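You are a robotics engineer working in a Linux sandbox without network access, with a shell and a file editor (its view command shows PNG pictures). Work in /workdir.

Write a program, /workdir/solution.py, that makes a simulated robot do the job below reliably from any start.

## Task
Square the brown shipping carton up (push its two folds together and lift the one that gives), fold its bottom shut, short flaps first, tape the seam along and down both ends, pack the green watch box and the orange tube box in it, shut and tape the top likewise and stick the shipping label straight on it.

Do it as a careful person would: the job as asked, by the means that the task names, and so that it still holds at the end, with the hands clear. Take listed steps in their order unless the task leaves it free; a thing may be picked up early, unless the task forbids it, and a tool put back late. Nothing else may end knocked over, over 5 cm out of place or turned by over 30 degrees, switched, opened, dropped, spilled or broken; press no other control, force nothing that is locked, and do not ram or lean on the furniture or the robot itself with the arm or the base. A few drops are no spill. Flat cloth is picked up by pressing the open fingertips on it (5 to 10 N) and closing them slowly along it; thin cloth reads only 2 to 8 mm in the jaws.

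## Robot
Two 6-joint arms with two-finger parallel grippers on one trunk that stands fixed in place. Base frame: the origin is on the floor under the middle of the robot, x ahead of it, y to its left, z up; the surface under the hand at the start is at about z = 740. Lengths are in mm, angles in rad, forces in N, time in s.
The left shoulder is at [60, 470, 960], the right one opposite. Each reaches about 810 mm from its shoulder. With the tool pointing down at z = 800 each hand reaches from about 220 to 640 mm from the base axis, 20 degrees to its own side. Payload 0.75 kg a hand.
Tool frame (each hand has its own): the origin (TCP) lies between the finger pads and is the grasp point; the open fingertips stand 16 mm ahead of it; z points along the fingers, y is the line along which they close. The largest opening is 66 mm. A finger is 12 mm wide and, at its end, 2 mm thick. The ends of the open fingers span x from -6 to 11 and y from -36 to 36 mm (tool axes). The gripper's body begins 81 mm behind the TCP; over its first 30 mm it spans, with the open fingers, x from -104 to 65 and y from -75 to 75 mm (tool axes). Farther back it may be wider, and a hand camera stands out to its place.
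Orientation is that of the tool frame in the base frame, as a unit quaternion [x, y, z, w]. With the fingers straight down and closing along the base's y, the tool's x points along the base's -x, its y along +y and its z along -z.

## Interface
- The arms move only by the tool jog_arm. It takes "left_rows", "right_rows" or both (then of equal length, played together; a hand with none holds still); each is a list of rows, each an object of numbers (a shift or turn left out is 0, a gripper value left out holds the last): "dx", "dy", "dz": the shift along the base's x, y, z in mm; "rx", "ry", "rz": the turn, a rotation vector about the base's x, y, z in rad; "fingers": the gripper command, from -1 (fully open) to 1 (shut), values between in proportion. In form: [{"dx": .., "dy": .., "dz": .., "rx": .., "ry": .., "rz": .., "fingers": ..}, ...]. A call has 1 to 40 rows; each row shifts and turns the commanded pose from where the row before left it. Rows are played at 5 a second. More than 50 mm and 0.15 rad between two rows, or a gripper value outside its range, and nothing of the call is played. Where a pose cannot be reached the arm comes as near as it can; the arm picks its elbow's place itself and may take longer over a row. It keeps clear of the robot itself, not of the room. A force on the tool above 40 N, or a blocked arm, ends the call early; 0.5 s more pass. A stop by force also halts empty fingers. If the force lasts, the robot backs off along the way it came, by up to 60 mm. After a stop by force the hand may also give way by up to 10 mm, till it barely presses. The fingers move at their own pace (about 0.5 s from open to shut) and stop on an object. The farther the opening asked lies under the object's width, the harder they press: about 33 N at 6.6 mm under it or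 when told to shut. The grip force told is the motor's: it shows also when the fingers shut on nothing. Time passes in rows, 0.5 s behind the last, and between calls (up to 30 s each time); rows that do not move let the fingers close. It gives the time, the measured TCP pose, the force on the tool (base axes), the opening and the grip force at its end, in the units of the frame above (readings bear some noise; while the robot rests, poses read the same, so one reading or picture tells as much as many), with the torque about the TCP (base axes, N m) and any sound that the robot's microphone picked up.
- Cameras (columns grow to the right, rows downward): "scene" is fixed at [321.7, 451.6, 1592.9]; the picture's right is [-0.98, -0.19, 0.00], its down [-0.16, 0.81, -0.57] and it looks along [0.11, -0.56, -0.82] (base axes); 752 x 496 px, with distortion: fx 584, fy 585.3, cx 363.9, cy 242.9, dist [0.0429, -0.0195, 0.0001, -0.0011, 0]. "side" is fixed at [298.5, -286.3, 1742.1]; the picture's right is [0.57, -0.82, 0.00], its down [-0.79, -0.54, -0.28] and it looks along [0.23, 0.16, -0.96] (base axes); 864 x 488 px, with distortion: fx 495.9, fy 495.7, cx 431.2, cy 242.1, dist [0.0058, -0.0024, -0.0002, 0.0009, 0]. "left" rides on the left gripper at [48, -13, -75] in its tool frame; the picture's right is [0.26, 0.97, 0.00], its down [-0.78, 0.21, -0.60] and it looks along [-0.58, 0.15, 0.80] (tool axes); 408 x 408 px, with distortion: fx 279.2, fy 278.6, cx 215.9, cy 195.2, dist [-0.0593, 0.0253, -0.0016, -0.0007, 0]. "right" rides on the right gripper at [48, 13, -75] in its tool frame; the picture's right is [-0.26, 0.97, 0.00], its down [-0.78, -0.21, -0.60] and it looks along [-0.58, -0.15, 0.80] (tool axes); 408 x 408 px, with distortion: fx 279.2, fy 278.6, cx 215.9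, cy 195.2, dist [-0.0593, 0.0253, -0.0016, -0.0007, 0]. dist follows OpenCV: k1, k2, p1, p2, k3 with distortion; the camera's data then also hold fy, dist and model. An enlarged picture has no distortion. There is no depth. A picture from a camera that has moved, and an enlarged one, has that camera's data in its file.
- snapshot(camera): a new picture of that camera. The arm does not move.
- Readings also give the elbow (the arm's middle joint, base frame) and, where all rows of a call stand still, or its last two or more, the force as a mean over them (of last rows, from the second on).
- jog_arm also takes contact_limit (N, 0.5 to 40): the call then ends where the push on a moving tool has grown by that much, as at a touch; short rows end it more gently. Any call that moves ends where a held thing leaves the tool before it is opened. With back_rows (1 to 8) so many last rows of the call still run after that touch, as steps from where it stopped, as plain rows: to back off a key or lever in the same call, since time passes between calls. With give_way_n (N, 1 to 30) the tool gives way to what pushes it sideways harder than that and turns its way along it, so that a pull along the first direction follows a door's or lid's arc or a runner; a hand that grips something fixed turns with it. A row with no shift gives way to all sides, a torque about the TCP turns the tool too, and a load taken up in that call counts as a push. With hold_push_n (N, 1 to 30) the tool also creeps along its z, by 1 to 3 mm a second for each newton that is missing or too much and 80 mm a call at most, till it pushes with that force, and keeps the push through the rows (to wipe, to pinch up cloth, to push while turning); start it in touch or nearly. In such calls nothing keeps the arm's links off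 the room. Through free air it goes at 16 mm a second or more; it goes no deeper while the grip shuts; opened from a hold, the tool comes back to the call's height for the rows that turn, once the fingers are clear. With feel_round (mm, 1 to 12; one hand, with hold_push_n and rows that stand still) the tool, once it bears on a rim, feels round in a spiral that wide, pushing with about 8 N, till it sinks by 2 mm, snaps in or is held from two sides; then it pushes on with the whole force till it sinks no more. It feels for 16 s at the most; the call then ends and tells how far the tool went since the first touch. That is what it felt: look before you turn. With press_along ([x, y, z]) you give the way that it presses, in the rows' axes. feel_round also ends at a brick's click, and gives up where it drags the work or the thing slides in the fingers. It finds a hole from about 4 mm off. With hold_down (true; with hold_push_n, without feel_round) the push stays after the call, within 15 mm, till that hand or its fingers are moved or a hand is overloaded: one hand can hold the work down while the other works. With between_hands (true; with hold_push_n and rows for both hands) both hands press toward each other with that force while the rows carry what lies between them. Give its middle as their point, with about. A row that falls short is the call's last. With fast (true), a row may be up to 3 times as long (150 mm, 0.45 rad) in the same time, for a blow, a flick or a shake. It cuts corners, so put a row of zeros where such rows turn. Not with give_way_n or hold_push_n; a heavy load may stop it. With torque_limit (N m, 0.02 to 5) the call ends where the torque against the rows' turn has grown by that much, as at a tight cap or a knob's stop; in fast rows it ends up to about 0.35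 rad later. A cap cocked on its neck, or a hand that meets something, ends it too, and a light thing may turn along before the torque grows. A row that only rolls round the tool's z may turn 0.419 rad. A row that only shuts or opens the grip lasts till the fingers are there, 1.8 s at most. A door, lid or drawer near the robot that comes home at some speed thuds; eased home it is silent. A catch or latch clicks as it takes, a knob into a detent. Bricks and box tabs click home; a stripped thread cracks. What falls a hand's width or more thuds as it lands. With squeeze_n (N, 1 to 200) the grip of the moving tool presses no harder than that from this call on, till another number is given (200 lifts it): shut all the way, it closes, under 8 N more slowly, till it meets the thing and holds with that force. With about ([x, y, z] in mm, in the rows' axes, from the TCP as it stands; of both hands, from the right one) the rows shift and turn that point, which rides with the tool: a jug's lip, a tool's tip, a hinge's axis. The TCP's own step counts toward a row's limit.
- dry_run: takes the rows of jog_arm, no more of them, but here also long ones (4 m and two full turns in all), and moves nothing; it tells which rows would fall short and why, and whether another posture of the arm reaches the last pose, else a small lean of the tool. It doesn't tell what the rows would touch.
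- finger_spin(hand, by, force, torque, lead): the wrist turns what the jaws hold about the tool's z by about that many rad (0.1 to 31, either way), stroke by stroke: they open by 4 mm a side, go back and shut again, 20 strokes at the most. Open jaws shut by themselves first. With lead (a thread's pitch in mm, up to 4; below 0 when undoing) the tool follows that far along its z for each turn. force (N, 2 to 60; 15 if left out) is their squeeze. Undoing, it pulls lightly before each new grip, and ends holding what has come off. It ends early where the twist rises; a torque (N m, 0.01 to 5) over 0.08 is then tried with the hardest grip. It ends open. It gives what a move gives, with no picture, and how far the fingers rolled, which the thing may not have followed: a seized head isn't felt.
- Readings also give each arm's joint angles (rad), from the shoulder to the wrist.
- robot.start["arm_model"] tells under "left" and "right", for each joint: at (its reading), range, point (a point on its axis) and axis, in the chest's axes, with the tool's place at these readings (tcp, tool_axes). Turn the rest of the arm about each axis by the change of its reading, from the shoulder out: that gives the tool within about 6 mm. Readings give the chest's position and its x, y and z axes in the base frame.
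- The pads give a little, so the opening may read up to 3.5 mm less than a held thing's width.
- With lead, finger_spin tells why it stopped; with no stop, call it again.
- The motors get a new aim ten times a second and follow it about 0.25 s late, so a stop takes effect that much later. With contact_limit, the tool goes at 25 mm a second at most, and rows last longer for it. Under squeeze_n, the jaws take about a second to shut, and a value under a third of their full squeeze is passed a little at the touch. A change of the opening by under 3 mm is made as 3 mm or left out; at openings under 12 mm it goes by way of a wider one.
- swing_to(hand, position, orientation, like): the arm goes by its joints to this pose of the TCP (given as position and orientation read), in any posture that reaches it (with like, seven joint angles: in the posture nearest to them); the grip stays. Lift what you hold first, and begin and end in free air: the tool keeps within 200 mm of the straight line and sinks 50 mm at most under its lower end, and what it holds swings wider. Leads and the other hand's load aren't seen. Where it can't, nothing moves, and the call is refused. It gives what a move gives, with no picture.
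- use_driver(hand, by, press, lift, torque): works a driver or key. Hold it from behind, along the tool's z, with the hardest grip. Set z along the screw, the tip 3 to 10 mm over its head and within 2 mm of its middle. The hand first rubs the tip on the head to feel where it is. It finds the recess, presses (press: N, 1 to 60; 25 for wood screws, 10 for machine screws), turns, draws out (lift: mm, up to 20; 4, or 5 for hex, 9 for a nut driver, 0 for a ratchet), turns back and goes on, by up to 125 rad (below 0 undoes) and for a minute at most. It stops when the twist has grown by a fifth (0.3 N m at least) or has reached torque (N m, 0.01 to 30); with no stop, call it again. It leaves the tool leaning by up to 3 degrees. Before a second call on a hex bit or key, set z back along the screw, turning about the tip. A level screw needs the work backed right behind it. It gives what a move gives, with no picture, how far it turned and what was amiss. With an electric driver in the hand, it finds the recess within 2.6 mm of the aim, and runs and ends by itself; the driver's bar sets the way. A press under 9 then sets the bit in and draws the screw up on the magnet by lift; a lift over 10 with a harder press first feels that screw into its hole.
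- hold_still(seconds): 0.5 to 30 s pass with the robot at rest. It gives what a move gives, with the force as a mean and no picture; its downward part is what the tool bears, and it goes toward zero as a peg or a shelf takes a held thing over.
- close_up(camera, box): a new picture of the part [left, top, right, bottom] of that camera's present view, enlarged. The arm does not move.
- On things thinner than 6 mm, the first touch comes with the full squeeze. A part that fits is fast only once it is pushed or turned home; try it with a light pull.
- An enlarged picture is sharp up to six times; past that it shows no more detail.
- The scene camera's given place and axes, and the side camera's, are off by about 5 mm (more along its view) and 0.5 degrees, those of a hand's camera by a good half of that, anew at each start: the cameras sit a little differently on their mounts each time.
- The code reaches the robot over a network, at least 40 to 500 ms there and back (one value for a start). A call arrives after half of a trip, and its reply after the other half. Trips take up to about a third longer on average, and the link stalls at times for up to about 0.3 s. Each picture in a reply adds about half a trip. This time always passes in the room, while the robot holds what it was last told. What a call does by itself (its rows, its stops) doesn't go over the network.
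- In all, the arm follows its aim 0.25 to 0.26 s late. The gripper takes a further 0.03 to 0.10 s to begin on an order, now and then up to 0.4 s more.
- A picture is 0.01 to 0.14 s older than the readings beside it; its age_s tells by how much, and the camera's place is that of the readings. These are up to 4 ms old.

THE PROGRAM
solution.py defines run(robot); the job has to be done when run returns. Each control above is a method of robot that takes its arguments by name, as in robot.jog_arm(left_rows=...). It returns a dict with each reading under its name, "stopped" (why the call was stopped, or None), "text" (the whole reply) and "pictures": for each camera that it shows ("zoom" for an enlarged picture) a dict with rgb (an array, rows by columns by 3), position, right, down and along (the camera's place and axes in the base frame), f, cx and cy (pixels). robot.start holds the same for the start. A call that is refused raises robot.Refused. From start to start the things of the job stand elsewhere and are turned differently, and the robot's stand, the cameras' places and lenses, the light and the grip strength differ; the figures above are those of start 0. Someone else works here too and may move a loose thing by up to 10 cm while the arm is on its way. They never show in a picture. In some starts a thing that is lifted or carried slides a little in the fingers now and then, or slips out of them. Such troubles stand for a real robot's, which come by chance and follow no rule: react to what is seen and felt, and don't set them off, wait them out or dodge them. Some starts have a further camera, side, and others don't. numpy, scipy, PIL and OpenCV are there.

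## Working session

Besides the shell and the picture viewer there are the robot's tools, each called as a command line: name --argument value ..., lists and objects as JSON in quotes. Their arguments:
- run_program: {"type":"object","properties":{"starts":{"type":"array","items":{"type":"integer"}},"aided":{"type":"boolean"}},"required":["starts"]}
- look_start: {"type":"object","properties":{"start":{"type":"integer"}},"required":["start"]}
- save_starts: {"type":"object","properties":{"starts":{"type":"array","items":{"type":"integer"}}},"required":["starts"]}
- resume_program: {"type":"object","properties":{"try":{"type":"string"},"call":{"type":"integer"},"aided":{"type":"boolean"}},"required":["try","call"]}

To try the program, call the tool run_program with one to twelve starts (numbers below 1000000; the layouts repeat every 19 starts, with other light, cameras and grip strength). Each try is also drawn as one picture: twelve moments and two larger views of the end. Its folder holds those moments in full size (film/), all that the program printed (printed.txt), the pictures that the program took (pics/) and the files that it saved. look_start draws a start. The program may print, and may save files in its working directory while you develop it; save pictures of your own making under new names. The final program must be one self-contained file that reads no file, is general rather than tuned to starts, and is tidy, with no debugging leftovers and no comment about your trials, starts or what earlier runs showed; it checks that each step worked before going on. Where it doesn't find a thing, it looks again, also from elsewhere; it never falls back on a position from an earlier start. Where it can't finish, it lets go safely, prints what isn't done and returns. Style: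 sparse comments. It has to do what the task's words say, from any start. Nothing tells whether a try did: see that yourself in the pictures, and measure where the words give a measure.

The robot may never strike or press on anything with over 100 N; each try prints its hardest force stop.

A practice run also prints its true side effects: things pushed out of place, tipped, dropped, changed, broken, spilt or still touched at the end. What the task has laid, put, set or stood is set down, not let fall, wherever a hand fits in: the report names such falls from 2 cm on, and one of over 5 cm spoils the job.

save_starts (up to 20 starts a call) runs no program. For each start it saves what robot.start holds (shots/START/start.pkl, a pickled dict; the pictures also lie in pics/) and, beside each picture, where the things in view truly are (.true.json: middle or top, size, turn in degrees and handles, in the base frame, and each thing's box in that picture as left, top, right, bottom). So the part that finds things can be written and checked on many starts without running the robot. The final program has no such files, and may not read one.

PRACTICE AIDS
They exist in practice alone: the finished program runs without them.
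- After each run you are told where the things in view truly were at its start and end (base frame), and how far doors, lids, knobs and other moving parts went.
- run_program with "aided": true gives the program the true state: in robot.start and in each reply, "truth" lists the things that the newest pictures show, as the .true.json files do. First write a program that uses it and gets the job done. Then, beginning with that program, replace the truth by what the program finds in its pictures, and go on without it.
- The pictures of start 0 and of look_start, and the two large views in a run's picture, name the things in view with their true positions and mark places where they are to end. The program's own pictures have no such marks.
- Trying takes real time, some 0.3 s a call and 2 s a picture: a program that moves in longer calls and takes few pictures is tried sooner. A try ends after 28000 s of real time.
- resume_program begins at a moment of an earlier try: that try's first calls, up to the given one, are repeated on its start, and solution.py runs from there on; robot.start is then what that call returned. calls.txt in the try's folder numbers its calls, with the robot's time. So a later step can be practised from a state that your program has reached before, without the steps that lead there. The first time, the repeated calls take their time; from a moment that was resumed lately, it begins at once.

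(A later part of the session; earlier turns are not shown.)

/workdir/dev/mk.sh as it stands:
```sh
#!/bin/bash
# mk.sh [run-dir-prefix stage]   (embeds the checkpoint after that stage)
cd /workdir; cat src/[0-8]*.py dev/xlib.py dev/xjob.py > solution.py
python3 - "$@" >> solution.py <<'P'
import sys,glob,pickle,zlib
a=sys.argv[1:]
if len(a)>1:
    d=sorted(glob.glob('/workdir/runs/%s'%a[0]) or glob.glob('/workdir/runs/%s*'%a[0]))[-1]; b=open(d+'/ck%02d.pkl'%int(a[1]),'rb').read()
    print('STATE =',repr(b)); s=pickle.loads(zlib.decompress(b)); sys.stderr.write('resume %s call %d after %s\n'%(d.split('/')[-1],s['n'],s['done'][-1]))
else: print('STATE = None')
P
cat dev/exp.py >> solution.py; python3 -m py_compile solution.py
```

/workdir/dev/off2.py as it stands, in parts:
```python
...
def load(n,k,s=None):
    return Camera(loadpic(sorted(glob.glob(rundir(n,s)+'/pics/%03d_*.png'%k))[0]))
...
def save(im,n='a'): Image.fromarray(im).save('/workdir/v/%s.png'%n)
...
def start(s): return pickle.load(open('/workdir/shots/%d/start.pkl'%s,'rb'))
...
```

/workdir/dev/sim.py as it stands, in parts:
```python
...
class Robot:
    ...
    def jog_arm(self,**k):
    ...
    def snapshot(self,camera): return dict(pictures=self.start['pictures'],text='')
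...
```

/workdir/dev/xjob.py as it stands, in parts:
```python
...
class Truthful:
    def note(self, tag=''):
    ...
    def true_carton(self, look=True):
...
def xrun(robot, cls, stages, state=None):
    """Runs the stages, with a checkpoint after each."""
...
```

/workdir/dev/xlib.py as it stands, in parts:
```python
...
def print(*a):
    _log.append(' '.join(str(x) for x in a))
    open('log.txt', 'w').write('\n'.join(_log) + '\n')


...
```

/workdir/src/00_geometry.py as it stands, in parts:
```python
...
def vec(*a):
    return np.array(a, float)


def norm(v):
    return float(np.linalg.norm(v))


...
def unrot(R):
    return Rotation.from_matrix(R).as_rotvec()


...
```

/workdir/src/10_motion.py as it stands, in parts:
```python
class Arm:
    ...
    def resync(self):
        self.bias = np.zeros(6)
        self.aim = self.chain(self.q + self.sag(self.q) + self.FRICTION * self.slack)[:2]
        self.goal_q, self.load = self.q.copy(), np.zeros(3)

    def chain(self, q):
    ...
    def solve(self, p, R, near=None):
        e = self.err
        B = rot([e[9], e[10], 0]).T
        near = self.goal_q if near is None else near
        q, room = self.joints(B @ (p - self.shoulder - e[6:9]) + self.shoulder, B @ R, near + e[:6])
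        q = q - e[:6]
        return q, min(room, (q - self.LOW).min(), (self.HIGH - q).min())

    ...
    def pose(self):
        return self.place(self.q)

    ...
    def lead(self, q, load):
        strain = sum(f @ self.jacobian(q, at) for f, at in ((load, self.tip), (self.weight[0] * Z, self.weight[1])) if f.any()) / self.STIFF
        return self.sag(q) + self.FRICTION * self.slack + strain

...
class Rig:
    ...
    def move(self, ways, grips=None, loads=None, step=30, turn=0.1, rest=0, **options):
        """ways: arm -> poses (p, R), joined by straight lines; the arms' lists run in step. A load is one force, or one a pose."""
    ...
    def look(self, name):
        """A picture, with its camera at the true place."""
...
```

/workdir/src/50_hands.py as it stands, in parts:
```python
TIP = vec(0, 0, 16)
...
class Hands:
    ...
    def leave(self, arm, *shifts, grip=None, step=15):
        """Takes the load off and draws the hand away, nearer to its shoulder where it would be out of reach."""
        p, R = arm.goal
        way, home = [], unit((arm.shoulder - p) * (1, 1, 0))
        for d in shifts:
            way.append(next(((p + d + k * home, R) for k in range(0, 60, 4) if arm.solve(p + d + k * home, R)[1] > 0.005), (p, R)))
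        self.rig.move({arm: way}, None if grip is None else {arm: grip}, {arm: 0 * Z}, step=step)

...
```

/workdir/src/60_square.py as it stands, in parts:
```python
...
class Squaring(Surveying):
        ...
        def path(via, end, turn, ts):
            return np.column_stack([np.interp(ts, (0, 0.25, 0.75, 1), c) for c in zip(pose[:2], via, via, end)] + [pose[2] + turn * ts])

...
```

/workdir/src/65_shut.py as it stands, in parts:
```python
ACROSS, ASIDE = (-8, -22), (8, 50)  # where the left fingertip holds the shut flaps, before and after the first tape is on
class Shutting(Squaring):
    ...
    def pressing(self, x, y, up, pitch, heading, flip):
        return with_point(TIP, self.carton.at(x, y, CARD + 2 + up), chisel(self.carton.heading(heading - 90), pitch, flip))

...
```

```bash
cd /workdir && sed -n 208,235p runs/061_start55/log.txt | cut -c1-260; sed -n 395,412p runs/061_start55/calls.txt | cut -c1-250; python3 -c "
from PIL import Image
d='runs/061_start55/'
ims=[Image.open(d+f).convert('RGB') for f in ('film/10_513s.png','film/11_634s.png','pics/404_zoom.png','pics/405_zoom.png')]
print([i.size for i in ims])
W=Image.new('RGB',(1400,1000))
for k,i in enumerate(ims):
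    i.thumbnail((700,500)); W.paste(i,((k%2)*700,(k//2)*500))
W.save('v/a.png')"
```

```text
taped      t=543 L [ 8 49  3] [ 0  0 19] R [-148    3   45] [ 0  0 -8] op 0.0 26.4 [ 400 -107  922] yaw 3 tilt 0 skew 0 [93 90 93 90] [ 0 -1  0  2]
      roller [-190  -25    7] off in gun [-18 -53  27] turn [  1.6  -8.8 -15.3] T [0.  0.3 0.1]
gun down   t=553 L [ 8 49  3] [ 3  1 18] op 0.0 21.8 [ 400 -107  922] yaw 3 tilt 0 skew 0 [92 90 92 90] [0 0 0 2]
  fit  views 3 clear -0.05 shown 2.9 [360.56 -42.59   0.36] 1.072 [90. 90. 90. 90.]
  fit  views 3 clear -0.03 shown 3.0 [371.84  59.16   0.7 ] 1.072 [90. 90. 90. 90.]
  fit  views 3 clear -0.07 shown 2.9 [372.94 -50.09   0.48] 1.072 [90. 90. 90. 90.]
  fit  views 3 clear -0.07 shown 2.9 [346.53  77.72   1.  ] 1.072 [90. 90. 90. 90.]
  fit  views 3 clear -0.08 shown 2.7 [388.41 -47.38  -0.26] 1.072 [90. 90. 90. 90.]
  fit  views 3 clear -0.08 shown 2.1 [318.59  72.09   0.48] 1.072 [90. 90. 90. 90.]
  fit  views 3 clear -0.07 shown 3.0 [386.06 -63.97   0.42] 1.072 [90. 90. 90. 90.]
  fit  views 3 clear -0.03 shown 2.5 [528.59  66.19  -0.01] 1.072 [90. 90. 90. 90.]
  fit  views 3 clear -0.08 shown 2.8 [363.   -43.72   0.41] 1.072 [90. 90. 90. 90.]
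  fit  views 3 clear -0.07 shown 2.9 [364.72  64.78   1.04] 1.072 [90. 90. 90. 90.]
TROUBLE the carton is not to be seen standing
trouble    t=599 L [ 297  384 1058] [1 0 0] R [ 246 -238 1059] [-1  0 -1] op 0.0 66.0 bbf=90 btf=2 fbf=90 ftf=1 lbf=90 lw=90 rbf=90 rtf=1 rw=90 [array([341.82, 296.45, 942.  ]), 137.96820849542289, 158]
  fit  views 3 clear -0.04 shown 3.0 [391.12 -70.16  -0.17] 1.072 [90. 90. 90. 90.]
  fit  views 3 clear 0.03 shown 2.9 [396.78  55.22   0.97] 1.072 [90. 90. 90. 90.]
  fit  views 3 clear -0.08 shown 2.9 [374.72 -51.78   0.52] 1.072 [90. 90. 90. 90.]
  fit  views 3 clear -0.05 shown 2.9 [365.19  68.53   0.43] 1.072 [90. 90. 90. 90.]
  fit  views 3 clear -0.09 shown 3.0 [379.22 -54.41   0.47] 1.072 [90. 90. 90. 90.]
  fit  views 3 clear -0.02 shown 2.9 [355.62  58.03   0.48] 1.072 [90. 90. 90. 90.]
  fit  views 3 clear -0.07 shown 2.6 [367.97 -47.84   0.04] 1.072 [90. 90. 90. 90.]
  fit  views 3 clear -0.12 shown 1.2 [ 205.44 -285.47   -0.01] 1.072 [90. 90. 90. 90.]
  fit  views 3 clear -0.04 shown 3.0 [400.69 -73.53   0.01] 1.072 [90. 90. 90. 90.]
  fit  views 3 clear -0.04 shown 2.7 [450.69  69.09  -0.65] 1.072 [90. 90. 90. 90.]
GAVE UP the carton is not to be seen standing
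trouble    t=634 L [ 297  384 1058] [0 0 0] R [ 228 -165 1094] [ 0 -4 -4] op 0.0 66.0 bbf=90 btf=1 fbf=90 ftf=1 lbf=90 lw=90 rbf=90 rtf=1 rw=90 [array([287.81, 271.48, 898.  ]), 145.96820849542289, 168]
395 624.6 s snapshot
396 629.0 s jog_arm
397 629.1 s close_up
398 629.3 s close_up
399 629.5 s snapshot
400 633.9 s jog_arm
401 634.0 s close_up
402 634.1 s close_up
403 634.3 s snapshot
[(640, 400), (640, 400), (752, 497), (864, 486)]
```

View /workdir/v/a.png

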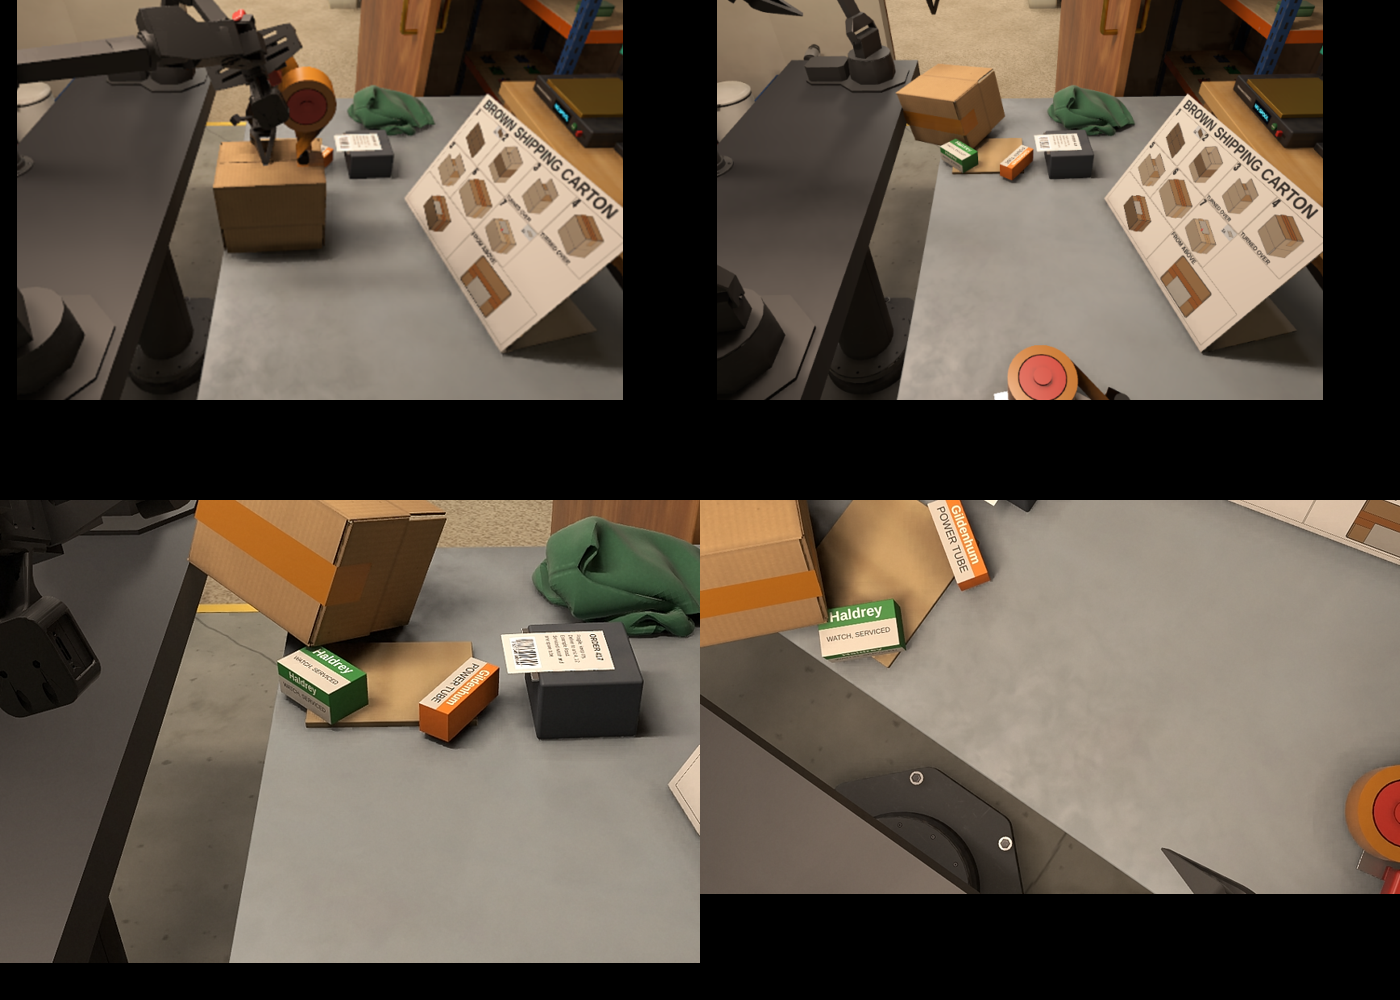

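```bash
cd /workdir && for d in runs/061_*; do echo $d; grep -E "^(palm|aside|taped)" $d/log.txt | sed -E 's/ R \[.*op/ op/' | cut -c1-130 | head -6; done 2>/dev/null | head -70; grep -n -B1 -A12 "^gun down" runs/061_start55/printed.txt | cut -c1-200 | head -30; sed -n 355,372p runs/061_start55/calls.txt
```

```text
runs/061_start39
palm       t=443 L [ -6 -14   2] [-2  3  9] op 0.0 0.0 [ 371 -107  922] yaw 1 tilt 0 skew 2 [90 87 90 90] [0 2 0 0]
aside      t=510 L [ 7 51  2] [ 0  1 15] op 0.0 21.7 [ 371 -108  922] yaw 0 tilt 0 skew 2 [91 90 91 90] [0 1 0 0]
taped      t=539 L [ 7 51  2] [ 2  0 15] op 0.0 21.4 [ 375 -108  922] yaw 2 tilt 0 skew 2 [90 90 90 90] [0 1 0 0]
palm       t=1088 L [ -3 -17   2] [-1  3  7] op 0.0 0.0 [364 -99 848] yaw 0 tilt 0 skew -2 [90 87 90 90] [90 90 90 90]
aside      t=1159 L [ 8 50  2] [ 2  0 15] op 0.0 21.7 [364 -99 848] yaw 0 tilt 0 skew -2 [90 90 90 90] [90 90 90 90]
taped      t=1188 L [ 8 50  2] [ 3  1 15] op 0.0 21.7 [368 -97 848] yaw 1 tilt 0 skew -2 [90 90 90 90] [90 90 90 90]
runs/061_start40
palm       t=443 L [ -5 -15   4] [-2  4 11] op 0.0 0.0 [ 404 -110  922] yaw 4 tilt 0 skew 1 [92 87 93 90] [0 1 0 1]
aside      t=500 L [ 9 45  3] [ 4 -3 16] op 0.0 21.6 [ 404 -110  922] yaw 4 tilt 0 skew 1 [92 90 93 90] [0 1 0 1]
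taped      t=525 L [ 9 46  3] [ 1  0 17] op 0.0 21.6 [ 404 -110  922] yaw 5 tilt 0 skew 1 [92 90 93 90] [0 1 0 0]
palm       t=977 L [  0 -17   4] [-3  7 13] op 0.0 0.0 [395 -98 848] yaw -1 tilt 0 skew -1 [90 87 90 90] [90 90 90 90]
aside      t=1036 L [11 46  4] [ 1  1 16] op 0.0 22.0 [395 -99 848] yaw -1 tilt 0 skew -1 [90 90 90 90] [90 90 90 90]
taped      t=1062 L [11 46  3] [ 1  2 18] op 0.0 21.6 [395 -99 848] yaw -1 tilt 0 skew -1 [90 90 90 90] [90 90 90 90]
runs/061_start41
palm       t=798 L [ -3 -13   1] [-2  5 11] op 0.0 0.0 [ 387 -109  922] yaw 2 tilt 0 skew 0 [91 88 91 90] [0 2 0 0]
aside      t=860 L [10 48  2] [ 2 -1 16] op 0.0 21.6 [ 387 -112  922] yaw 2 tilt 0 skew 0 [92 90 92 90] [0 0 0 1]
taped      t=884 L [10 48  2] [ 2  1 16] op 0.0 21.6 [ 387 -112  922] yaw 2 tilt 0 skew 0 [91 90 91 90] [0 0 0 1]
palm       t=1330 L [  0 -18   1] [-1  4  8] op 0.0 0.0 [399 -79 848] yaw -1 tilt 0 skew -0 [90 87 90 90] [90 90 90 90]
aside      t=1388 L [10 49  1] [ 1  0 16] op 0.0 21.6 [399 -79 848] yaw -1 tilt 0 skew -0 [90 90 90 90] [90 90 90 90]
taped      t=1415 L [10 49  1] [ 0  1 18] op 0.0 23.0 [399 -79 848] yaw -1 tilt 0 skew -0 [90 90 90 90] [90 90 90 90]
runs/061_start43
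palm       t=449 L [ -6 -17   2] [-4  8 12] op 0.0 0.0 [ 373 -109  922] yaw 5 tilt 0 skew 0 [93 87 94 91] [0 2 0 0]
aside      t=522 L [ 7 48  2] [ 3  0 16] op 0.0 22.4 [ 373 -111  922] yaw 5 tilt 0 skew 0 [94 90 94 91] [0 1 0 1]
taped      t=552 L [ 7 48  2] [ 2  0 18] op 0.0 21.6 [ 373 -110  922] yaw 5 tilt 0 skew 0 [93 90 93 90] [0 1 0 0]
palm       t=1088 L [ -1 -18   2] [-1  4  9] op 0.0 0.0 [366 -99 848] yaw 1 tilt 0 skew -0 [90 87 90 90] [90 90 90 90]
aside      t=1164 L [ 9 48  2] [ 0  1 17] op 0.0 21.9 [367 -99 848] yaw 1 tilt 0 skew -0 [92 90 92 90] [90 90 90 90]
taped      t=1198 L [ 9 48  2] [ 2  2 16] op 0.0 21.9 [370 -98 848] yaw 2 tilt 0 skew -0 [92 90 92 90] [90 90 90 90]
runs/061_start44
palm       t=391 L [ -4 -12   2] [-2  6 12] op 0.0 0.0 [ 404 -116  922] yaw 6 tilt 0 skew -0 [91 88 91 90] [0 0 0 1]
palm       t=478 L [ -1 -17   2] [-1  2  8] op 0.0 0.0 [ 397 -107  922] yaw 5 tilt 0 skew 2 [90 87 90 90] [0 2 0 1]
runs/061_start46
palm       t=507 L [ -4 -16   3] [-2  6 12] op 0.0 0.0 [ 371 -138  922] yaw 2 tilt 0 skew 1 [93 87 94 90] [0 1 0 1]
aside      t=564 L [11 47  3] [ 1  1 18] op 0.0 21.8 [ 371 -138  922] yaw 2 tilt 0 skew 1 [93 90 95 91] [0 0 0 1]
taped      t=590 L [11 47  3] [ 2  1 17] op 0.0 24.0 [ 371 -138  922] yaw 2 tilt 0 skew 1 [93 90 94 90] [0 0 0 1]
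palm       t=1075 L [  0 -15   3] [-1  4 12] op 0.0 0.0 [ 372 -142  848] yaw -0 tilt 0 skew -1 [90 87 90 90] [90 90 90 90]
aside      t=1129 L [13 47  3] [ 1  4 18] op 0.0 21.8 [ 372 -142  848] yaw -0 tilt 0 skew -1 [90 90 90 90] [90 90 90 90]
taped      t=1152 L [13 47  3] [ 0  4 19] op 0.0 21.8 [ 372 -142  848] yaw -0 tilt 0 skew -1 [90 90 90 90] [90 90 90 90]
runs/061_start48
runs/061_start49
palm       t=452 L [ -3 -10   3] [-3  5 10] op 0.0 0.0 [ 373 -120  922] yaw 2 tilt 0 skew -0 [90 88 90 90] [0 1 0 0]
aside      t=513 L [10 47  3] [ 3 -1 17] op 0.0 22.2 [ 373 -121  922] yaw 2 tilt 0 skew -0 [90 90 90 90] [0 0 0 1]
taped      t=537 L [11 47  3] [ 4 -2 17] op 0.0 21.3 [ 377 -120  922] yaw 4 tilt 0 skew -0 [90 90 90 90] [0 1 0 0]
palm       t=974 L [  0 -20   3] [-1  3 11] op 0.0 0.0 [ 365 -101  848] yaw 1 tilt 0 skew 0 [91 87 90 90] [90 90 90 90]
aside      t=1039 L [13 46  3] [ 0  1 16] op 0.0 21.9 [ 364 -102  848] yaw 1 tilt 0 skew 0 [91 90 91 90] [90 90 90 90]
taped      t=1063 L [13 46  3] [ 0  3 18] op 0.0 21.6 [ 365 -102  848] yaw 1 tilt 0 skew 0 [91 90 90 90] [90 90 90 90]
runs/061_start50
palm       t=359 L [ -2 -11   3] [-4  7 13] op 0.0 0.0 [ 410 -109  922] yaw 5 tilt 0 skew 1 [93 88 94 90] [ 0 -1  0  2]
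aside      t=421 L [10 46  4] [ 4 -3 18] op 0.0 21.6 [ 410 -109  922] yaw 5 tilt 0 skew 1 [93 90 95 91] [0 0 0 2]
taped      t=449 L [11 46  4] [ 2  0 20] op 0.0 23.6 [ 410 -107  922] yaw 5 tilt 0 skew 1 [93 90 94 90] [0 0 0 2]
palm       t=906 L [  2 -15   3] [-3  6 13] op 0.0 0.0 [ 402 -100  848] yaw 2 tilt 0 skew -1 [92 87 91 90] [90 90 90 90]
aside      t=962 L [12 48  3] [ 2  0 19] op 0.0 21.6 [ 402 -100  848] yaw 2 tilt 0 skew -1 [92 90 92 90] [90 90 90 90]
taped      t=992 L [12 48  3] [ 1  0 18] op 0.0 23.0 [ 402 -100  848] yaw 2 tilt 0 skew -1 [92 90 92 90] [90 90 90 90]
runs/061_start52
runs/061_start54
palm       t=398 L [ -5 -12   3] [-2  5 11] op 0.0 0.0 [ 370 -106  922] yaw 2 tilt 0 skew 1 [90 88 90 90] [0 0 0 0]
aside      t=458 L [ 7 50  3] [ 4 -2 16] op 0.0 21.6 [ 370 -107  922] yaw 2 tilt 0 skew 1 [91 90 91 90] [0 0 0 1]
taped      t=484 L [ 7 50  3] [ 1  0 17] op 0.0 21.6 [ 370 -107  922] yaw 3 tilt 0 skew 1 [90 90 90 90] [0 0 0 1]
palm       t=946 L [ -1 -18   3] [-1  5 11] op 0.0 0.0 [ 368 -102  848] yaw -0 tilt 0 skew -1 [90 87 90 90] [90 90 90 90]
aside      t=1017 L [10 47  3] [ 2  0 16] op 0.0 21.8 [ 368 -102  848] yaw -0 tilt 0 skew -1 [90 90 90 90] [90 90 90 90]
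taped      t=1044 L [10 47  3] [ 1  0 17] op 0.0 21.8 [ 368 -102  848] yaw -0 tilt 0 skew -1 [90 90 90 90] [90 90 90 90]
runs/061_start55
palm       t=459 L [ -4 -15   3] [-2  6 12] op 0.0 0.0 [ 400 -106  922] yaw 3 tilt 0 skew 0 [93 88 93 91] [0 0 0 2]
aside      t=517 L [ 8 49  4] [ 2  0 19] op 0.0 21.8 [ 400 -107  922] yaw 3 tilt 0 skew 0 [94 90 94 91] [ 0 -1  0  2]
taped      t=543 L [ 8 49  3] [ 0  0 19] op 0.0 26.4 [ 400 -107  922] yaw 3 tilt 0 skew 0 [93 90 93 90] [ 0 -1  0  2]
355 550.7 s jog_arm
356 552.7 s jog_arm
357 554.7 s jog_arm
358 557.7 s jog_arm
359 559.5 s jog_arm
360 562.7 s jog_arm
361 564.7 s jog_arm
362 566.1 s swing_to
363 569.9 s jog_arm
364 570.0 s close_up
365 570.2 s close_up
366 570.4 s snapshot
367 579.4 s jog_arm
368 579.5 s close_up
369 579.7 s close_up
370 579.9 s snapshot
371 584.9 s jog_arm
372 585.0 s close_up
```

```bash
cd /workdir && tail -n +205 runs/061_start55/printed.txt | cut -c1-200 | head -20; cat dev/xlib.py | head -80; python3 - <<'P'
import pickle,sys
sys.path.insert(0,'dev')
for n in (37,38,39,40,41,42,43,44,45,46,47,48,52,57):
    import glob
    f=glob.glob('runs/061_start55/d%03d_*'%n)[0]
    try: d=pickle.load(open(f,'rb'))
    except Exception as e: print(e); break
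    T=d['TR']
    print(n,[ (k[:6],[round(v) for v in T[k]['centre']],round(T[k].get('yaw',0)),T[k].get('tilt')) for k in ('carton','green watch box','orange tube box') if k in T])
P
```

```text
import pickle, time, zlib
np.set_printoptions(precision=2, suppress=True, linewidth=200)
_log = []


def print(*a):
    _log.append(' '.join(str(x) for x in a))
    open('log.txt', 'w').write('\n'.join(_log) + '\n')


JOBS = []
TR, RAW, GAUGE = {}, {}, [np.zeros(3), 0.0]
_heard = Rig.heard


def gauged(t):
    R = rot_z(GAUGE[1]); t = dict(t)
    for k in ('centre', 'pivot'):
        if k in t: t[k] = R @ vec(*t[k]) + GAUGE[0]
    if 'handles' in t: t['handles'] = [R @ vec(*h) + GAUGE[0] for h in t['handles']]
    if 'axis' in t: t['axis'] = R @ vec(*t['axis'])
    if 'yaw' in t: t['yaw'] = t['yaw'] + math.degrees(GAUGE[1])
    return t


def heard(self, r):
    for t in (r.get('truth') or []):
        n = t['name'].replace('brown shipping ', ''); RAW[n] = t; TR[n] = gauged(t)
    for k, n in NAMES.items():
        job = JOBS and JOBS[0]
        if job and k in job.things and k in job.poses and n in TR and any(t['name'] == n for t in r.get('truth') or []):
            d = true_pose(k)[:2] - job.poses[k][:2]
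            if norm(d) > 14 and (k, tuple(np.round(d / 10))) not in JOBS:
                JOBS.append((k, tuple(np.round(d / 10)))); print('  MOVED', k, np.round(d), 'yaw', round(TR[n]['yaw']), 'tilt', TR[n].get('tilt'), 'z', TR[n]['centre'][2], 't=%.0f' % self.last['time_s'])
    if 'left_position' in r:
        self.last = r
        self.calls = getattr(self, 'calls', 0) + 1
        extra = [l for l in r['text'].split('\n') if not l.startswith(('left_', 'right_', 'chest', 'time_s', 'left joints', 'right joints', 'truth', 'stops so far'))]
        if any(extra) and self.calls > 1:
            print('  NOTE', ' / '.join(extra)[:200])
    return _heard(self, r)


Rig.heard = heard


def show(rig, arm, tag=''):
    p, R = arm.pose
    print(tag, arm.name[0], 't=%.0f' % rig.last['time_s'], p, 'lag', arm.goal[0] - p, 'a%.1f' % np.degrees(norm(unrot(R @ arm.goal[1].T))), 'F', arm.force, 'op', arm.opening)


def true_flat():
    if 'carton' not in TR:
        a = rad(TR['carton left wall']['yaw']) if 0 else math.atan2(*(TR['carton back wall']['centre'] - TR['carton left wall']['centre'])[1::-1])
        return vec(*(TR['carton left wall']['centre'][:2] + 105 * rot_z(a)[:2, 0]), a)
    c = TR['carton']; a = rad(c['yaw'])
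    return vec(c['centre'][0] + 75 * math.cos(a), c['centre'][1] + 75 * math.sin(a), a)


def ang(n):
    return TR['carton ' + n]['now']


QNEAR = vec(0.6, 0.4, 1.3, 0, 1.2, 0)


def angs():
    return ' '.join('%s=%.0f' % (''.join(w[0] for w in n.split()[1:]), t['now']) for n, t in sorted(TR.items()) if 'now' in t and (abs(t['now']) > 0.5 and 'back wall' not in n))



NAMES = {'green': 'green watch box', 'orange': 'orange tube box', 'gun': 'red tape gun', 'label': 'shipping label', 'board': 'order board', 'leaflet': 'carton leaflet'}


def true_pose(name):
    try:
        if name == 'flat': return true_flat()
        t = TR[NAMES[name]]
37 [('carton', [397, -30, 869], -177, 90), ('green ', [350, 135, 770], -46, 0), ('orange', [503, 104, 768], -124, 0)]
38 [('carton', [342, 296, 942], 138, 158), ('green ', [350, 135, 770], -46, 0), ('orange', [503, 104, 768], -124, 0)]
39 [('carton', [342, 296, 942], 138, 158), ('green ', [350, 135, 770], -46, 0), ('orange', [503, 104, 768], -124, 0)]
40 [('carton', [342, 296, 942], 138, 158), ('green ', [350, 135, 770], -46, 0), ('orange', [503, 104, 768], -124, 0)]
41 [('carton', [342, 296, 942], 138, 158), ('green ', [350, 135, 770], -46, 0), ('orange', [503, 104, 768], -124, 0)]
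42 [('carton', [342, 296, 942], 138, 158), ('green ', [350, 135, 770], -46, 0), ('orange', [503, 104, 768], -124, 0)]
43 [('carton', [342, 296, 942], 138, 158), ('green ', [350, 135, 770], -46, 0), ('orange', [503, 104, 768], -124, 0)]
44 [('carton', [342, 296, 942], 138, 158), ('green ', [350, 135, 770], -46, 0), ('orange', [503, 104, 768], -124, 0)]
45 [('carton', [342, 296, 942], 138, 158), ('green ', [350, 135, 770], -46, 0), ('orange', [503, 104, 768], -124, 0)]
46 [('carton', [342, 296, 942], 138, 158), ('green ', [350, 135, 770], -46, 0), ('orange', [503, 104, 768], -124, 0)]
47 [('carton', [342, 296, 942], 138, 158), ('green ', [350, 135, 770], -46, 0), ('orange', [503, 104, 768], -124, 0)]
48 [('carton', [342, 296, 942], 138, 158), ('green ', [350, 135, 770], -46, 0), ('orange', [503, 104, 768], -124, 0)]
52 [('carton', [342, 296, 942], 138, 158), ('green ', [350, 135, 770], -46, 0), ('orange', [503, 104, 768], -124, 0)]
57 [('carton', [288, 271, 898], 146, 168), ('green ', [350, 135, 770], -46, 0), ('orange', [503, 104, 768], -124, 0)]
```

```bash
cd /workdir && cat > solution.py <<'P'
def run(robot):
    r = robot.snapshot(camera='scene')
    robot.snapshot(camera='side')
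    print(r['left_position'] if 'left_position' in r else robot.start['left_position'], robot.start['left_force'], robot.start['left_joint angles'])
    print([(t['name'], t['centre'], t.get('tilt')) for t in r['truth'] if t['name'] == 'brown shipping carton'])
P
```

```text
(no output)
```

resume_program --try "061_start55" --call 361 --aided true

```text
start 55: the program ran to its end; ended at 565 s after 2 calls; force stops 0; side effects: post carton back is still touched; picture: runs/067_start55/film.png
truly, at the start (base frame, mm): brown shipping carton middle [445.0, -144.0, 742.0], turned -72.0 degrees; green watch box middle [343.0, 135.0, 770.0], turned -46.0 degrees; brown shipping carton inside top [401.0, -158.0, 818.0], turned -72.0 degrees; orange tube box middle [496.0, 104.0, 768.0], turned -124.0 degrees; shipping label middle [601.0, 123.0, 815.0], turned -88.0 degrees; brown shipping carton back bottom flap middle [405.0, -315.0, 751.0], turned to 0.0 degrees (shut 90.0, open 0.0); brown shipping carton front bottom flap middle [359.0, -172.0, 742.0], turned to 0.0 degrees (shut 90.0, open 0.0); brown shipping carton left bottom flap middle [353.0, -142.0, 748.0], turned to 0.0 degrees (shut 90.0, open 0.0); brown shipping carton back wall middle [492.0, -286.0, 751.0], turned to 178.0 degrees (shut 90.0, open 0.0); brown shipping carton right bottom flap middle [419.0, -342.0, 744.0], turned to -0.0 degrees (shut 90.0, open 0.0); brown shipping carton left wall middle [436.0, -115.0, 748.0], turned to 2.0 degrees (shut 90.0, open 0.0); order board middle [420.0, 170.0, 744.0], turned -90.0 degrees; brown shipping carton right wall middle [502.0, -315.0, 744.0], turned to 2.0 degrees (shut 90.0, open 0.0); brown shipping carton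 left top flap middle [519.0, -88.0, 748.0], turned to 0.0 degrees (shut 90.0, open 0.0); brown shipping carton back top flap middle [579.0, -258.0, 751.0], turned to 0.0 degrees (shut 90.0, open 0.0); brown shipping carton front top flap middle [532.0, -115.0, 742.0], turned to 0.0 degrees (shut 90.0, open 0.0)
truly, at the end (base frame, mm): brown shipping carton middle [335.0, 296.0, 942.0], turned 138.0 degrees; green watch box middle [343.0, 135.0, 770.0], turned -46.0 degrees; brown shipping carton inside top [281.0, 250.0, 886.0], turned 138.0 degrees; orange tube box middle [496.0, 104.0, 768.0], turned -124.0 degrees; shipping label middle [601.0, 123.0, 815.0], turned -88.0 degrees; brown shipping carton front top flap middle [388.0, 364.0, 912.0], turned to 1.4 degrees (shut 90.0, open 0.0); brown shipping carton right wall middle [230.0, 355.0, 889.0], turned to 90.0 degrees (shut 90.0, open 0.0); brown shipping carton front bottom flap middle [291.0, 251.0, 924.0], turned to 90.3 degrees (shut 90.0, open 0.0); brown shipping carton right bottom flap middle [229.0, 294.0, 899.0], turned to 91.1 degrees (shut 90.0, open 0.0); brown shipping carton right top flap middle [281.0, 420.0, 861.0], turned to 1.0 degrees (shut 90.0, open 0.0); red tape gun middle [483.0, -512.0, 769.0], turned 11.0 degrees; brown shipping carton back bottom flap middle [264.0, 240.0, 852.0], turned to 90.4 degrees (shut 90.0, open 0.0); brown shipping carton left bottom flap middle [331.0, 204.0, 875.0], turned to 91.2 degrees (shut 90.0, open 0.0); brown shipping carton back wall middle [282.0, 274.0, 799.0], turned to 90.0 degrees (shut 90.0, open 0.0); brown shipping carton left wall middle [387.0, 215.0, 852.0], turned to 90.0 degrees (shut 90.0, open 0.0); brown shipping carton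 left top flap middle [438.0, 280.0, 824.0], turned to 0.0 degrees (shut 90.0, open 0.0)
truly, parts that move: brown shipping carton back bottom flap turns from 90 (shut) to 0 (open) degrees: 0 at the start, -74.1 to 90.6 on the way, 90.4 at the end; brown shipping carton front bottom flap turns from 90 (shut) to 0 (open) degrees: 0 at the start, -4.7 to 90.3 on the way, 90.3 at the end; brown shipping carton left bottom flap turns from 90 (shut) to 0 (open) degrees: 0 at the start, 0 to 169.2 on the way, 91.2 at the end; brown shipping carton back wall turns from 90 (shut) to 0 (open) degrees: 178 at the start, 45 to 178 on the way, 90 at the end; brown shipping carton right bottom flap turns from 90 (shut) to 0 (open) degrees: -0 at the start, -0.1 to 166.1 on the way, 91.1 at the end; brown shipping carton left wall turns from 90 (shut) to 0 (open) degrees: 2 at the start, 2 to 135 on the way, 90 at the end; brown shipping carton right wall turns from 90 (shut) to 0 (open) degrees: 2 at the start, 2 to 135 on the way, 90 at the end; brown shipping carton left top flap turns from 90 (shut) to 0 (open) degrees: 0 at the start, 0 to 0 on the way, 0 at the end
[287.0, 382.2, 1068.5] [1.1, -1.2, 1.5] [0.382, -0.351, 0.0, 1.902, -0.016, 1.637, 0.354]
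[('brown shipping carton', [335.0, 296.0, 942.0], 158)]
```

resume_program --try "061_start55" --call 359 --aided true

```text
start 55: the program ran to its end; ended at 560 s after 2 calls; force stops 0; side effects: post carton front bottom is still touched; picture: runs/068_start55/film.png
truly, at the start (base frame, mm): brown shipping carton middle [445.0, -144.0, 742.0], turned -72.0 degrees; green watch box middle [343.0, 135.0, 770.0], turned -46.0 degrees; brown shipping carton inside top [401.0, -158.0, 818.0], turned -72.0 degrees; orange tube box middle [496.0, 104.0, 768.0], turned -124.0 degrees; shipping label middle [601.0, 123.0, 815.0], turned -88.0 degrees; brown shipping carton back bottom flap middle [405.0, -315.0, 751.0], turned to 0.0 degrees (shut 90.0, open 0.0); brown shipping carton front bottom flap middle [359.0, -172.0, 742.0], turned to 0.0 degrees (shut 90.0, open 0.0); brown shipping carton left bottom flap middle [353.0, -142.0, 748.0], turned to 0.0 degrees (shut 90.0, open 0.0); brown shipping carton back wall middle [492.0, -286.0, 751.0], turned to 178.0 degrees (shut 90.0, open 0.0); brown shipping carton right bottom flap middle [419.0, -342.0, 744.0], turned to -0.0 degrees (shut 90.0, open 0.0); brown shipping carton left wall middle [436.0, -115.0, 748.0], turned to 2.0 degrees (shut 90.0, open 0.0); order board middle [420.0, 170.0, 744.0], turned -90.0 degrees; brown shipping carton right wall middle [502.0, -315.0, 744.0], turned to 2.0 degrees (shut 90.0, open 0.0); brown shipping carton left top flap middle [519.0, -88.0, 748.0], turned to 0.0 degrees (shut 90.0, open 0.0); brown shipping carton back top flap middle [579.0, -258.0, 751.0], turned to 0.0 degrees (shut 90.0, open 0.0); brown shipping carton front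 top flap middle [532.0, -115.0, 742.0], turned to 0.0 degrees (shut 90.0, open 0.0)
truly, at the end (base frame, mm): brown shipping carton middle [386.0, 20.0, 934.0], turned -177.0 degrees; green watch box middle [343.0, 135.0, 770.0], turned -46.0 degrees; brown shipping carton inside top [392.0, -64.0, 966.0], turned -177.0 degrees; orange tube box middle [496.0, 104.0, 768.0], turned -124.0 degrees; shipping label middle [601.0, 123.0, 815.0], turned -88.0 degrees; brown shipping carton front bottom flap middle [391.0, -27.0, 979.0], turned to 90.3 degrees (shut 90.0, open 0.0); brown shipping carton left bottom flap middle [461.0, -60.0, 963.0], turned to 91.9 degrees (shut 90.0, open 0.0); brown shipping carton right bottom flap middle [324.0, -68.0, 970.0], turned to 91.7 degrees (shut 90.0, open 0.0); brown shipping carton back bottom flap middle [394.0, -103.0, 964.0], turned to 90.4 degrees (shut 90.0, open 0.0); brown shipping carton left wall middle [496.0, -49.0, 914.0], turned to 89.9 degrees (shut 90.0, open 0.0); brown shipping carton right wall middle [283.0, -61.0, 925.0], turned to 89.9 degrees (shut 90.0, open 0.0); red tape gun middle [483.0, -512.0, 769.0], turned 11.0 degrees; brown shipping carton back wall middle [393.0, -130.0, 905.0], turned to 90.1 degrees (shut 90.0, open 0.0); brown shipping carton left top flap middle [491.0, -33.0, 828.0], turned to 0.0 degrees (shut 90.0, open 0.0); brown shipping carton right top flap middle [278.0, -45.0, 839.0], turned to -0.0 degrees (shut 90.0, open 0.0); brown shipping carton back top flap middle [388.0, -113.0, 816.0], turned to 0.6 degrees (shut 90.0, open 0.0)
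truly, parts that move: brown shipping carton back bottom flap turns from 90 (shut) to 0 (open) degrees: 0 at the start, -74.1 to 90.6 on the way, 90.4 at the end; brown shipping carton front bottom flap turns from 90 (shut) to 0 (open) degrees: 0 at the start, -4.7 to 90.3 on the way, 90.3 at the end; brown shipping carton left bottom flap turns from 90 (shut) to 0 (open) degrees: 0 at the start, 0 to 169.2 on the way, 91.9 at the end; brown shipping carton back wall turns from 90 (shut) to 0 (open) degrees: 178 at the start, 45 to 178 on the way, 90.1 at the end; brown shipping carton right bottom flap turns from 90 (shut) to 0 (open) degrees: -0 at the start, -0.1 to 166.1 on the way, 91.7 at the end; brown shipping carton left wall turns from 90 (shut) to 0 (open) degrees: 2 at the start, 2 to 135 on the way, 89.9 at the end; brown shipping carton right wall turns from 90 (shut) to 0 (open) degrees: 2 at the start, 2 to 135 on the way, 89.9 at the end; brown shipping carton left top flap turns from 90 (shut) to 0 (open) degrees: 0 at the start, 0 to 0 on the way, 0 at the end
[392.9, -5.2, 986.7] [2.2, -3.8, -1.4] [0.815, 0.356, 0.0, 1.6, 0.939, 0.543, 0.347]
[('brown shipping carton', [386.0, 20.0, 934.0], 101)]
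```

```bash
cd /workdir && ls runs/068_start55/pics; python3 -c "
from PIL import Image
import glob
fs=sorted(glob.glob('runs/068_start55/pics/*s[ci]*.png'))[-2:]+sorted(glob.glob('runs/067_start55/pics/*s[ci]*.png'))[-2:]
ims=[Image.open(f).convert('RGB') for f in fs]
W=Image.new('RGB',(1600,1000))
for k,i in enumerate(ims):
    i.thumbnail((800,500)); W.paste(i,((k%2)*800,(k//2)*500))
W.save('v/a.png')"
```

```text
403_scene.json
403_scene.png
404_side.json
404_side.png
```

View /workdir/v/a.png

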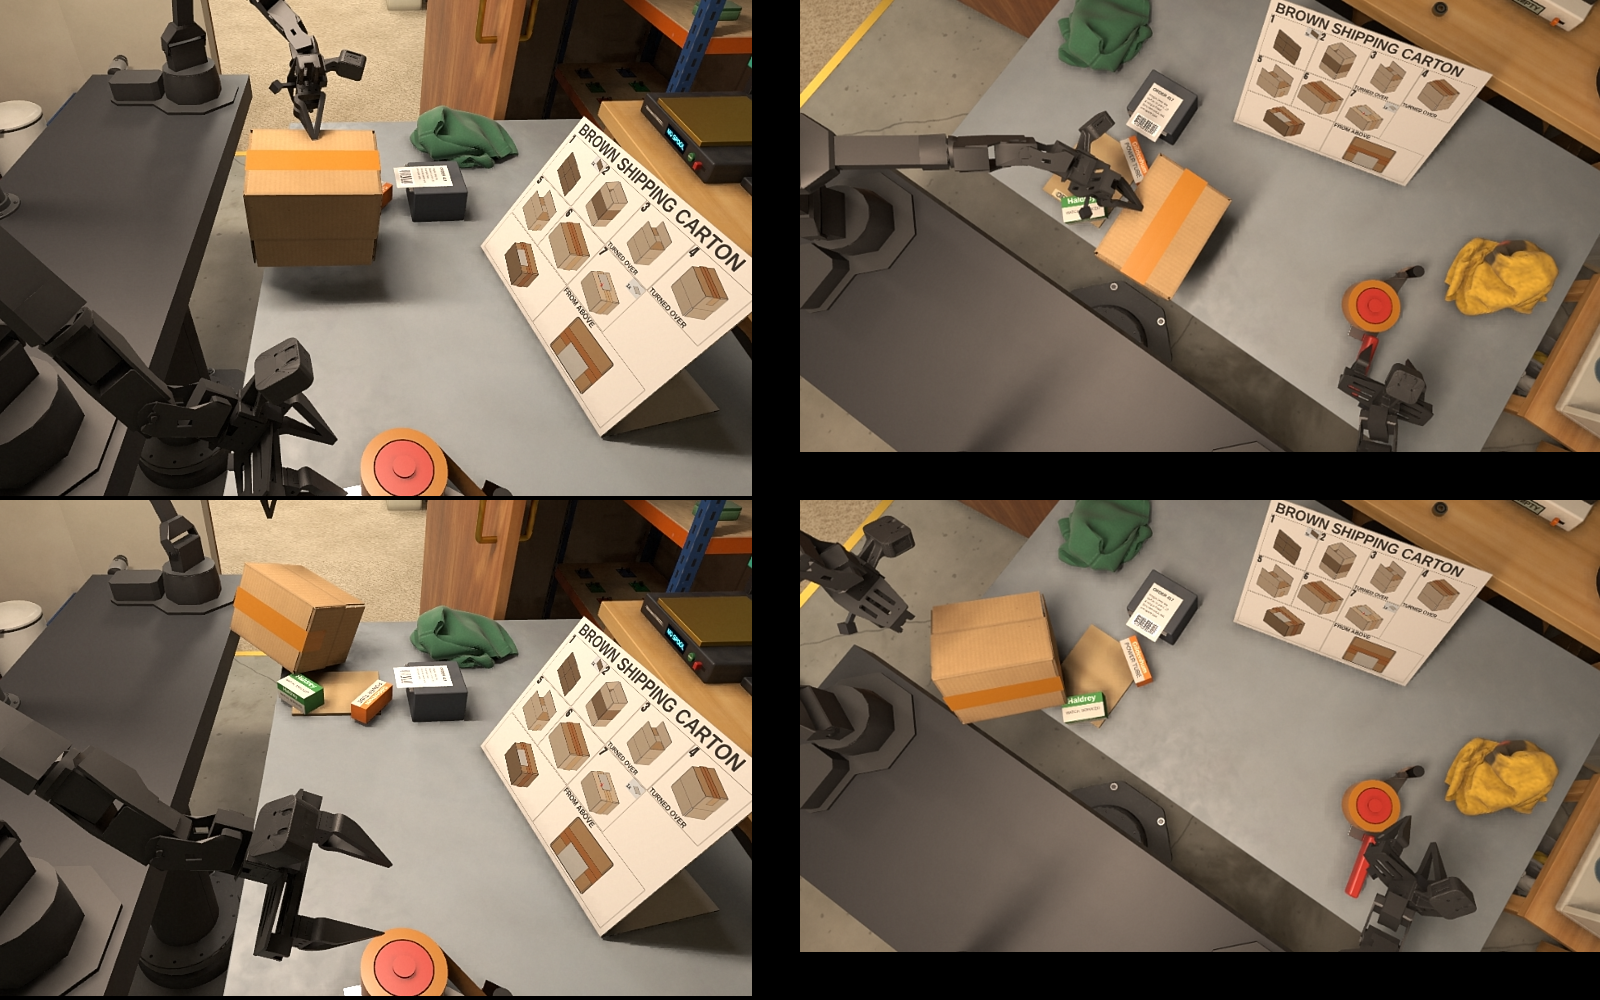

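```bash
cd /workdir && cat > solution.py <<'P'
import numpy as np
from scipy.spatial.transform import Rotation
def run(robot):
    s = robot.start
    R = Rotation.from_quat(s['left_orientation']).as_matrix()
    def tell(tag, r):
        t = robot.snapshot(camera='scene')['truth']
        print(tag, r['left_position'], r['left_force'], r['left_opening'], [(t['centre'], t.get('tilt')) for t in t if t['name'] == 'brown shipping carton'])
    def rows(d, n, **k):
        return [dict(dx=float(d[0] / n), dy=float(d[1] / n), dz=float(d[2] / n), **k)] * n
    tell('start', s)
    tell('unloaded', robot.jog_arm(left_rows=rows([0, 0, 26], 4)))
    z = R[:, 2]
    for k in range(4):
        tell('back', robot.jog_arm(left_rows=rows(-10 * z, 2)))
    tell('up', robot.jog_arm(left_rows=rows([0, 0, 40], 3)))
P
```

```text
(no output)
```

resume_program --try "061_start55" --call 358 --aided true

```text
start 55: the program ran to its end; ended at 565 s after 13 calls; force stops 0; side effects: post carton front bottom is still touched; picture: runs/069_start55/film.png
truly, at the start (base frame, mm): brown shipping carton middle [445.0, -144.0, 742.0], turned -72.0 degrees; green watch box middle [343.0, 135.0, 770.0], turned -46.0 degrees; brown shipping carton inside top [401.0, -158.0, 818.0], turned -72.0 degrees; orange tube box middle [496.0, 104.0, 768.0], turned -124.0 degrees; shipping label middle [601.0, 123.0, 815.0], turned -88.0 degrees; brown shipping carton back bottom flap middle [405.0, -315.0, 751.0], turned to 0.0 degrees (shut 90.0, open 0.0); brown shipping carton front bottom flap middle [359.0, -172.0, 742.0], turned to 0.0 degrees (shut 90.0, open 0.0); brown shipping carton left bottom flap middle [353.0, -142.0, 748.0], turned to 0.0 degrees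 (shut 90.0, open 0.0); brown shipping carton back wall middle [492.0, -286.0, 751.0], turned to 178.0 degrees (shut 90.0, open 0.0); brown shipping carton right bottom flap middle [419.0, -342.0, 744.0], turned to -0.0 degrees (shut 90.0, open 0.0); brown shipping carton left wall middle [436.0, -115.0, 748.0], turned to 2.0 degrees (shut 90.0, open 0.0); order board middle [420.0, 170.0, 744.0], turned -90.0 degrees; brown shipping carton right wall middle [502.0, -315.0, 744.0], turned to 2.0 degrees (shut 90.0, open 0.0); brown shipping carton left top flap middle [519.0, -88.0, 748.0], turned to 0.0 degrees (shut 90.0, open 0.0); brown shipping carton back top flap middle [579.0, -258.0, 751.0], turned to 0.0 degrees (shut 90.0, open 0.0); brown shipping carton front top flap middle [532.0, -115.0, 742.0], turned to 0.0 degrees (shut 90.0, open 0.0)
truly, at the end (base frame, mm): brown shipping carton middle [362.0, 17.0, 917.0], turned -179.0 degrees; green watch box middle [343.0, 135.0, 770.0], turned -46.0 degrees; brown shipping carton inside top [366.0, -70.0, 943.0], turned -179.0 degrees; orange tube box middle [496.0, 104.0, 768.0], turned -124.0 degrees; shipping label middle [601.0, 123.0, 815.0], turned -88.0 degrees; brown shipping carton front bottom flap middle [367.0, -34.0, 958.0], turned to 90.3 degrees (shut 90.0, open 0.0); brown shipping carton left bottom flap middle [435.0, -69.0, 938.0], turned to 91.6 degrees (shut 90.0, open 0.0); brown shipping carton right bottom flap middle [298.0, -71.0, 950.0], turned to 91.5 degrees (shut 90.0, open 0.0); brown shipping carton back bottom flap middle [367.0, -109.0, 939.0], turned to 90.4 degrees (shut 90.0, open 0.0); brown shipping carton left wall middle [469.0, -56.0, 888.0], turned to 89.9 degrees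 (shut 90.0, open 0.0); brown shipping carton right wall middle [256.0, -60.0, 907.0], turned to 89.9 degrees (shut 90.0, open 0.0); red tape gun middle [483.0, -512.0, 769.0], turned 11.0 degrees; brown shipping carton front top flap middle [354.0, 38.0, 828.0], turned to 1.4 degrees (shut 90.0, open 0.0); brown shipping carton back wall middle [362.0, -132.0, 878.0], turned to 90.1 degrees (shut 90.0, open 0.0); brown shipping carton left top flap middle [461.0, -34.0, 804.0], turned to 0.0 degrees (shut 90.0, open 0.0); brown shipping carton right top flap middle [248.0, -38.0, 822.0], turned to -0.0 degrees (shut 90.0, open 0.0)
truly, parts that move: brown shipping carton back bottom flap turns from 90 (shut) to 0 (open) degrees: 0 at the start, -74.1 to 90.6 on the way, 90.4 at the end; brown shipping carton front bottom flap turns from 90 (shut) to 0 (open) degrees: 0 at the start, -4.7 to 90.3 on the way, 90.3 at the end; brown shipping carton left bottom flap turns from 90 (shut) to 0 (open) degrees: 0 at the start, 0 to 169.2 on the way, 91.6 at the end; brown shipping carton back wall turns from 90 (shut) to 0 (open) degrees: 178 at the start, 45 to 178 on the way, 90.1 at the end; brown shipping carton right bottom flap turns from 90 (shut) to 0 (open) degrees: -0 at the start, -0.1 to 166.1 on the way, 91.5 at the end; brown shipping carton left wall turns from 90 (shut) to 0 (open) degrees: 2 at the start, 2 to 135 on the way, 89.9 at the end; brown shipping carton right wall turns from 90 (shut) to 0 (open) degrees: 2 at the start, 2 to 135 on the way, 89.9 at the end; brown shipping carton left top flap turns from 90 (shut) to 0 (open) degrees: 0 at the start, 0 to 0 on the way, 0 at the end
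start [392.7, -46.4, 928.8] [0.0, 1.5, 19.1] 0.0 [([389.0, -31.0, 869.0], 90)]
unloaded [391.5, -40.3, 928.9] [3.3, -2.8, 6.3] 0.0 [([388.0, -25.0, 869.0], 90)]
back [386.1, -35.9, 928.9] [3.8, -3.9, 4.5] 0.0 [([383.0, -20.0, 869.0], 90)]
back [379.9, -30.3, 928.9] [2.7, -3.6, 0.7] 0.0 [([377.0, -15.0, 869.0], 90)]
back [374.7, -22.4, 929.5] [3.4, -4.0, -1.2] 0.0 [([372.0, -6.0, 869.0], 90)]
back [372.6, -14.1, 934.1] [3.4, -4.7, -1.3] 0.0 [([368.0, 4.0, 874.0], 91)]
up [370.2, -11.8, 967.0] [0.9, -0.2, -4.2] 0.0 [([362.0, 16.0, 917.0], 104)]
```

```bash
cd /workdir && cat > dev/exp.py <<'P'
class Dev(Truthful, Job):
    def steps(self):
        s = super().steps(); return s[:4] + [('probe', self.probe)]
    def probe(self):
        rig, left, right = self.rig, self.left, self.right
        self.carton = box = self.true_carton()
        left.resync(); right.resync(); left.tip = TIP
        R = left.pose[1]
        self.holding = min(((h, f) for h in (12, 25, 0) for f in (1, -1)), key=lambda o: norm(unrot(self.pressing(*ASIDE, 0, 35, *o)[1] @ R.T)))
        print(self.holding)
        left.load = box.R @ vec(-2, 0, -20); left.goal_q = left.solve(*self.pressing(*ASIDE, 0, 35, *self.holding))[0]
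        left.aim = left.chain(left.goal_q + left.lead(left.goal_q, left.load))[:2]
        self.note('start')
        for up, pitch in ((2, 28), (5, 22)):
            rig.move({left: [self.pressing(*ASIDE, up, pitch, *self.holding)]}, turn=0.04, rest=2); rig.look('scene'); self.note('pry')
        self.leave(left, 30 * Z); rig.look('scene'); self.note('left')
        self.leave(left, 40 * Z); rig.look('scene'); self.note('left')


def run(robot):
    xrun(robot, Dev, 99, STATE)
P
dev/mk.sh 061_start55 3
```

```text
resume 061_start55 call 249 after fold the near short flap of the bottom
```

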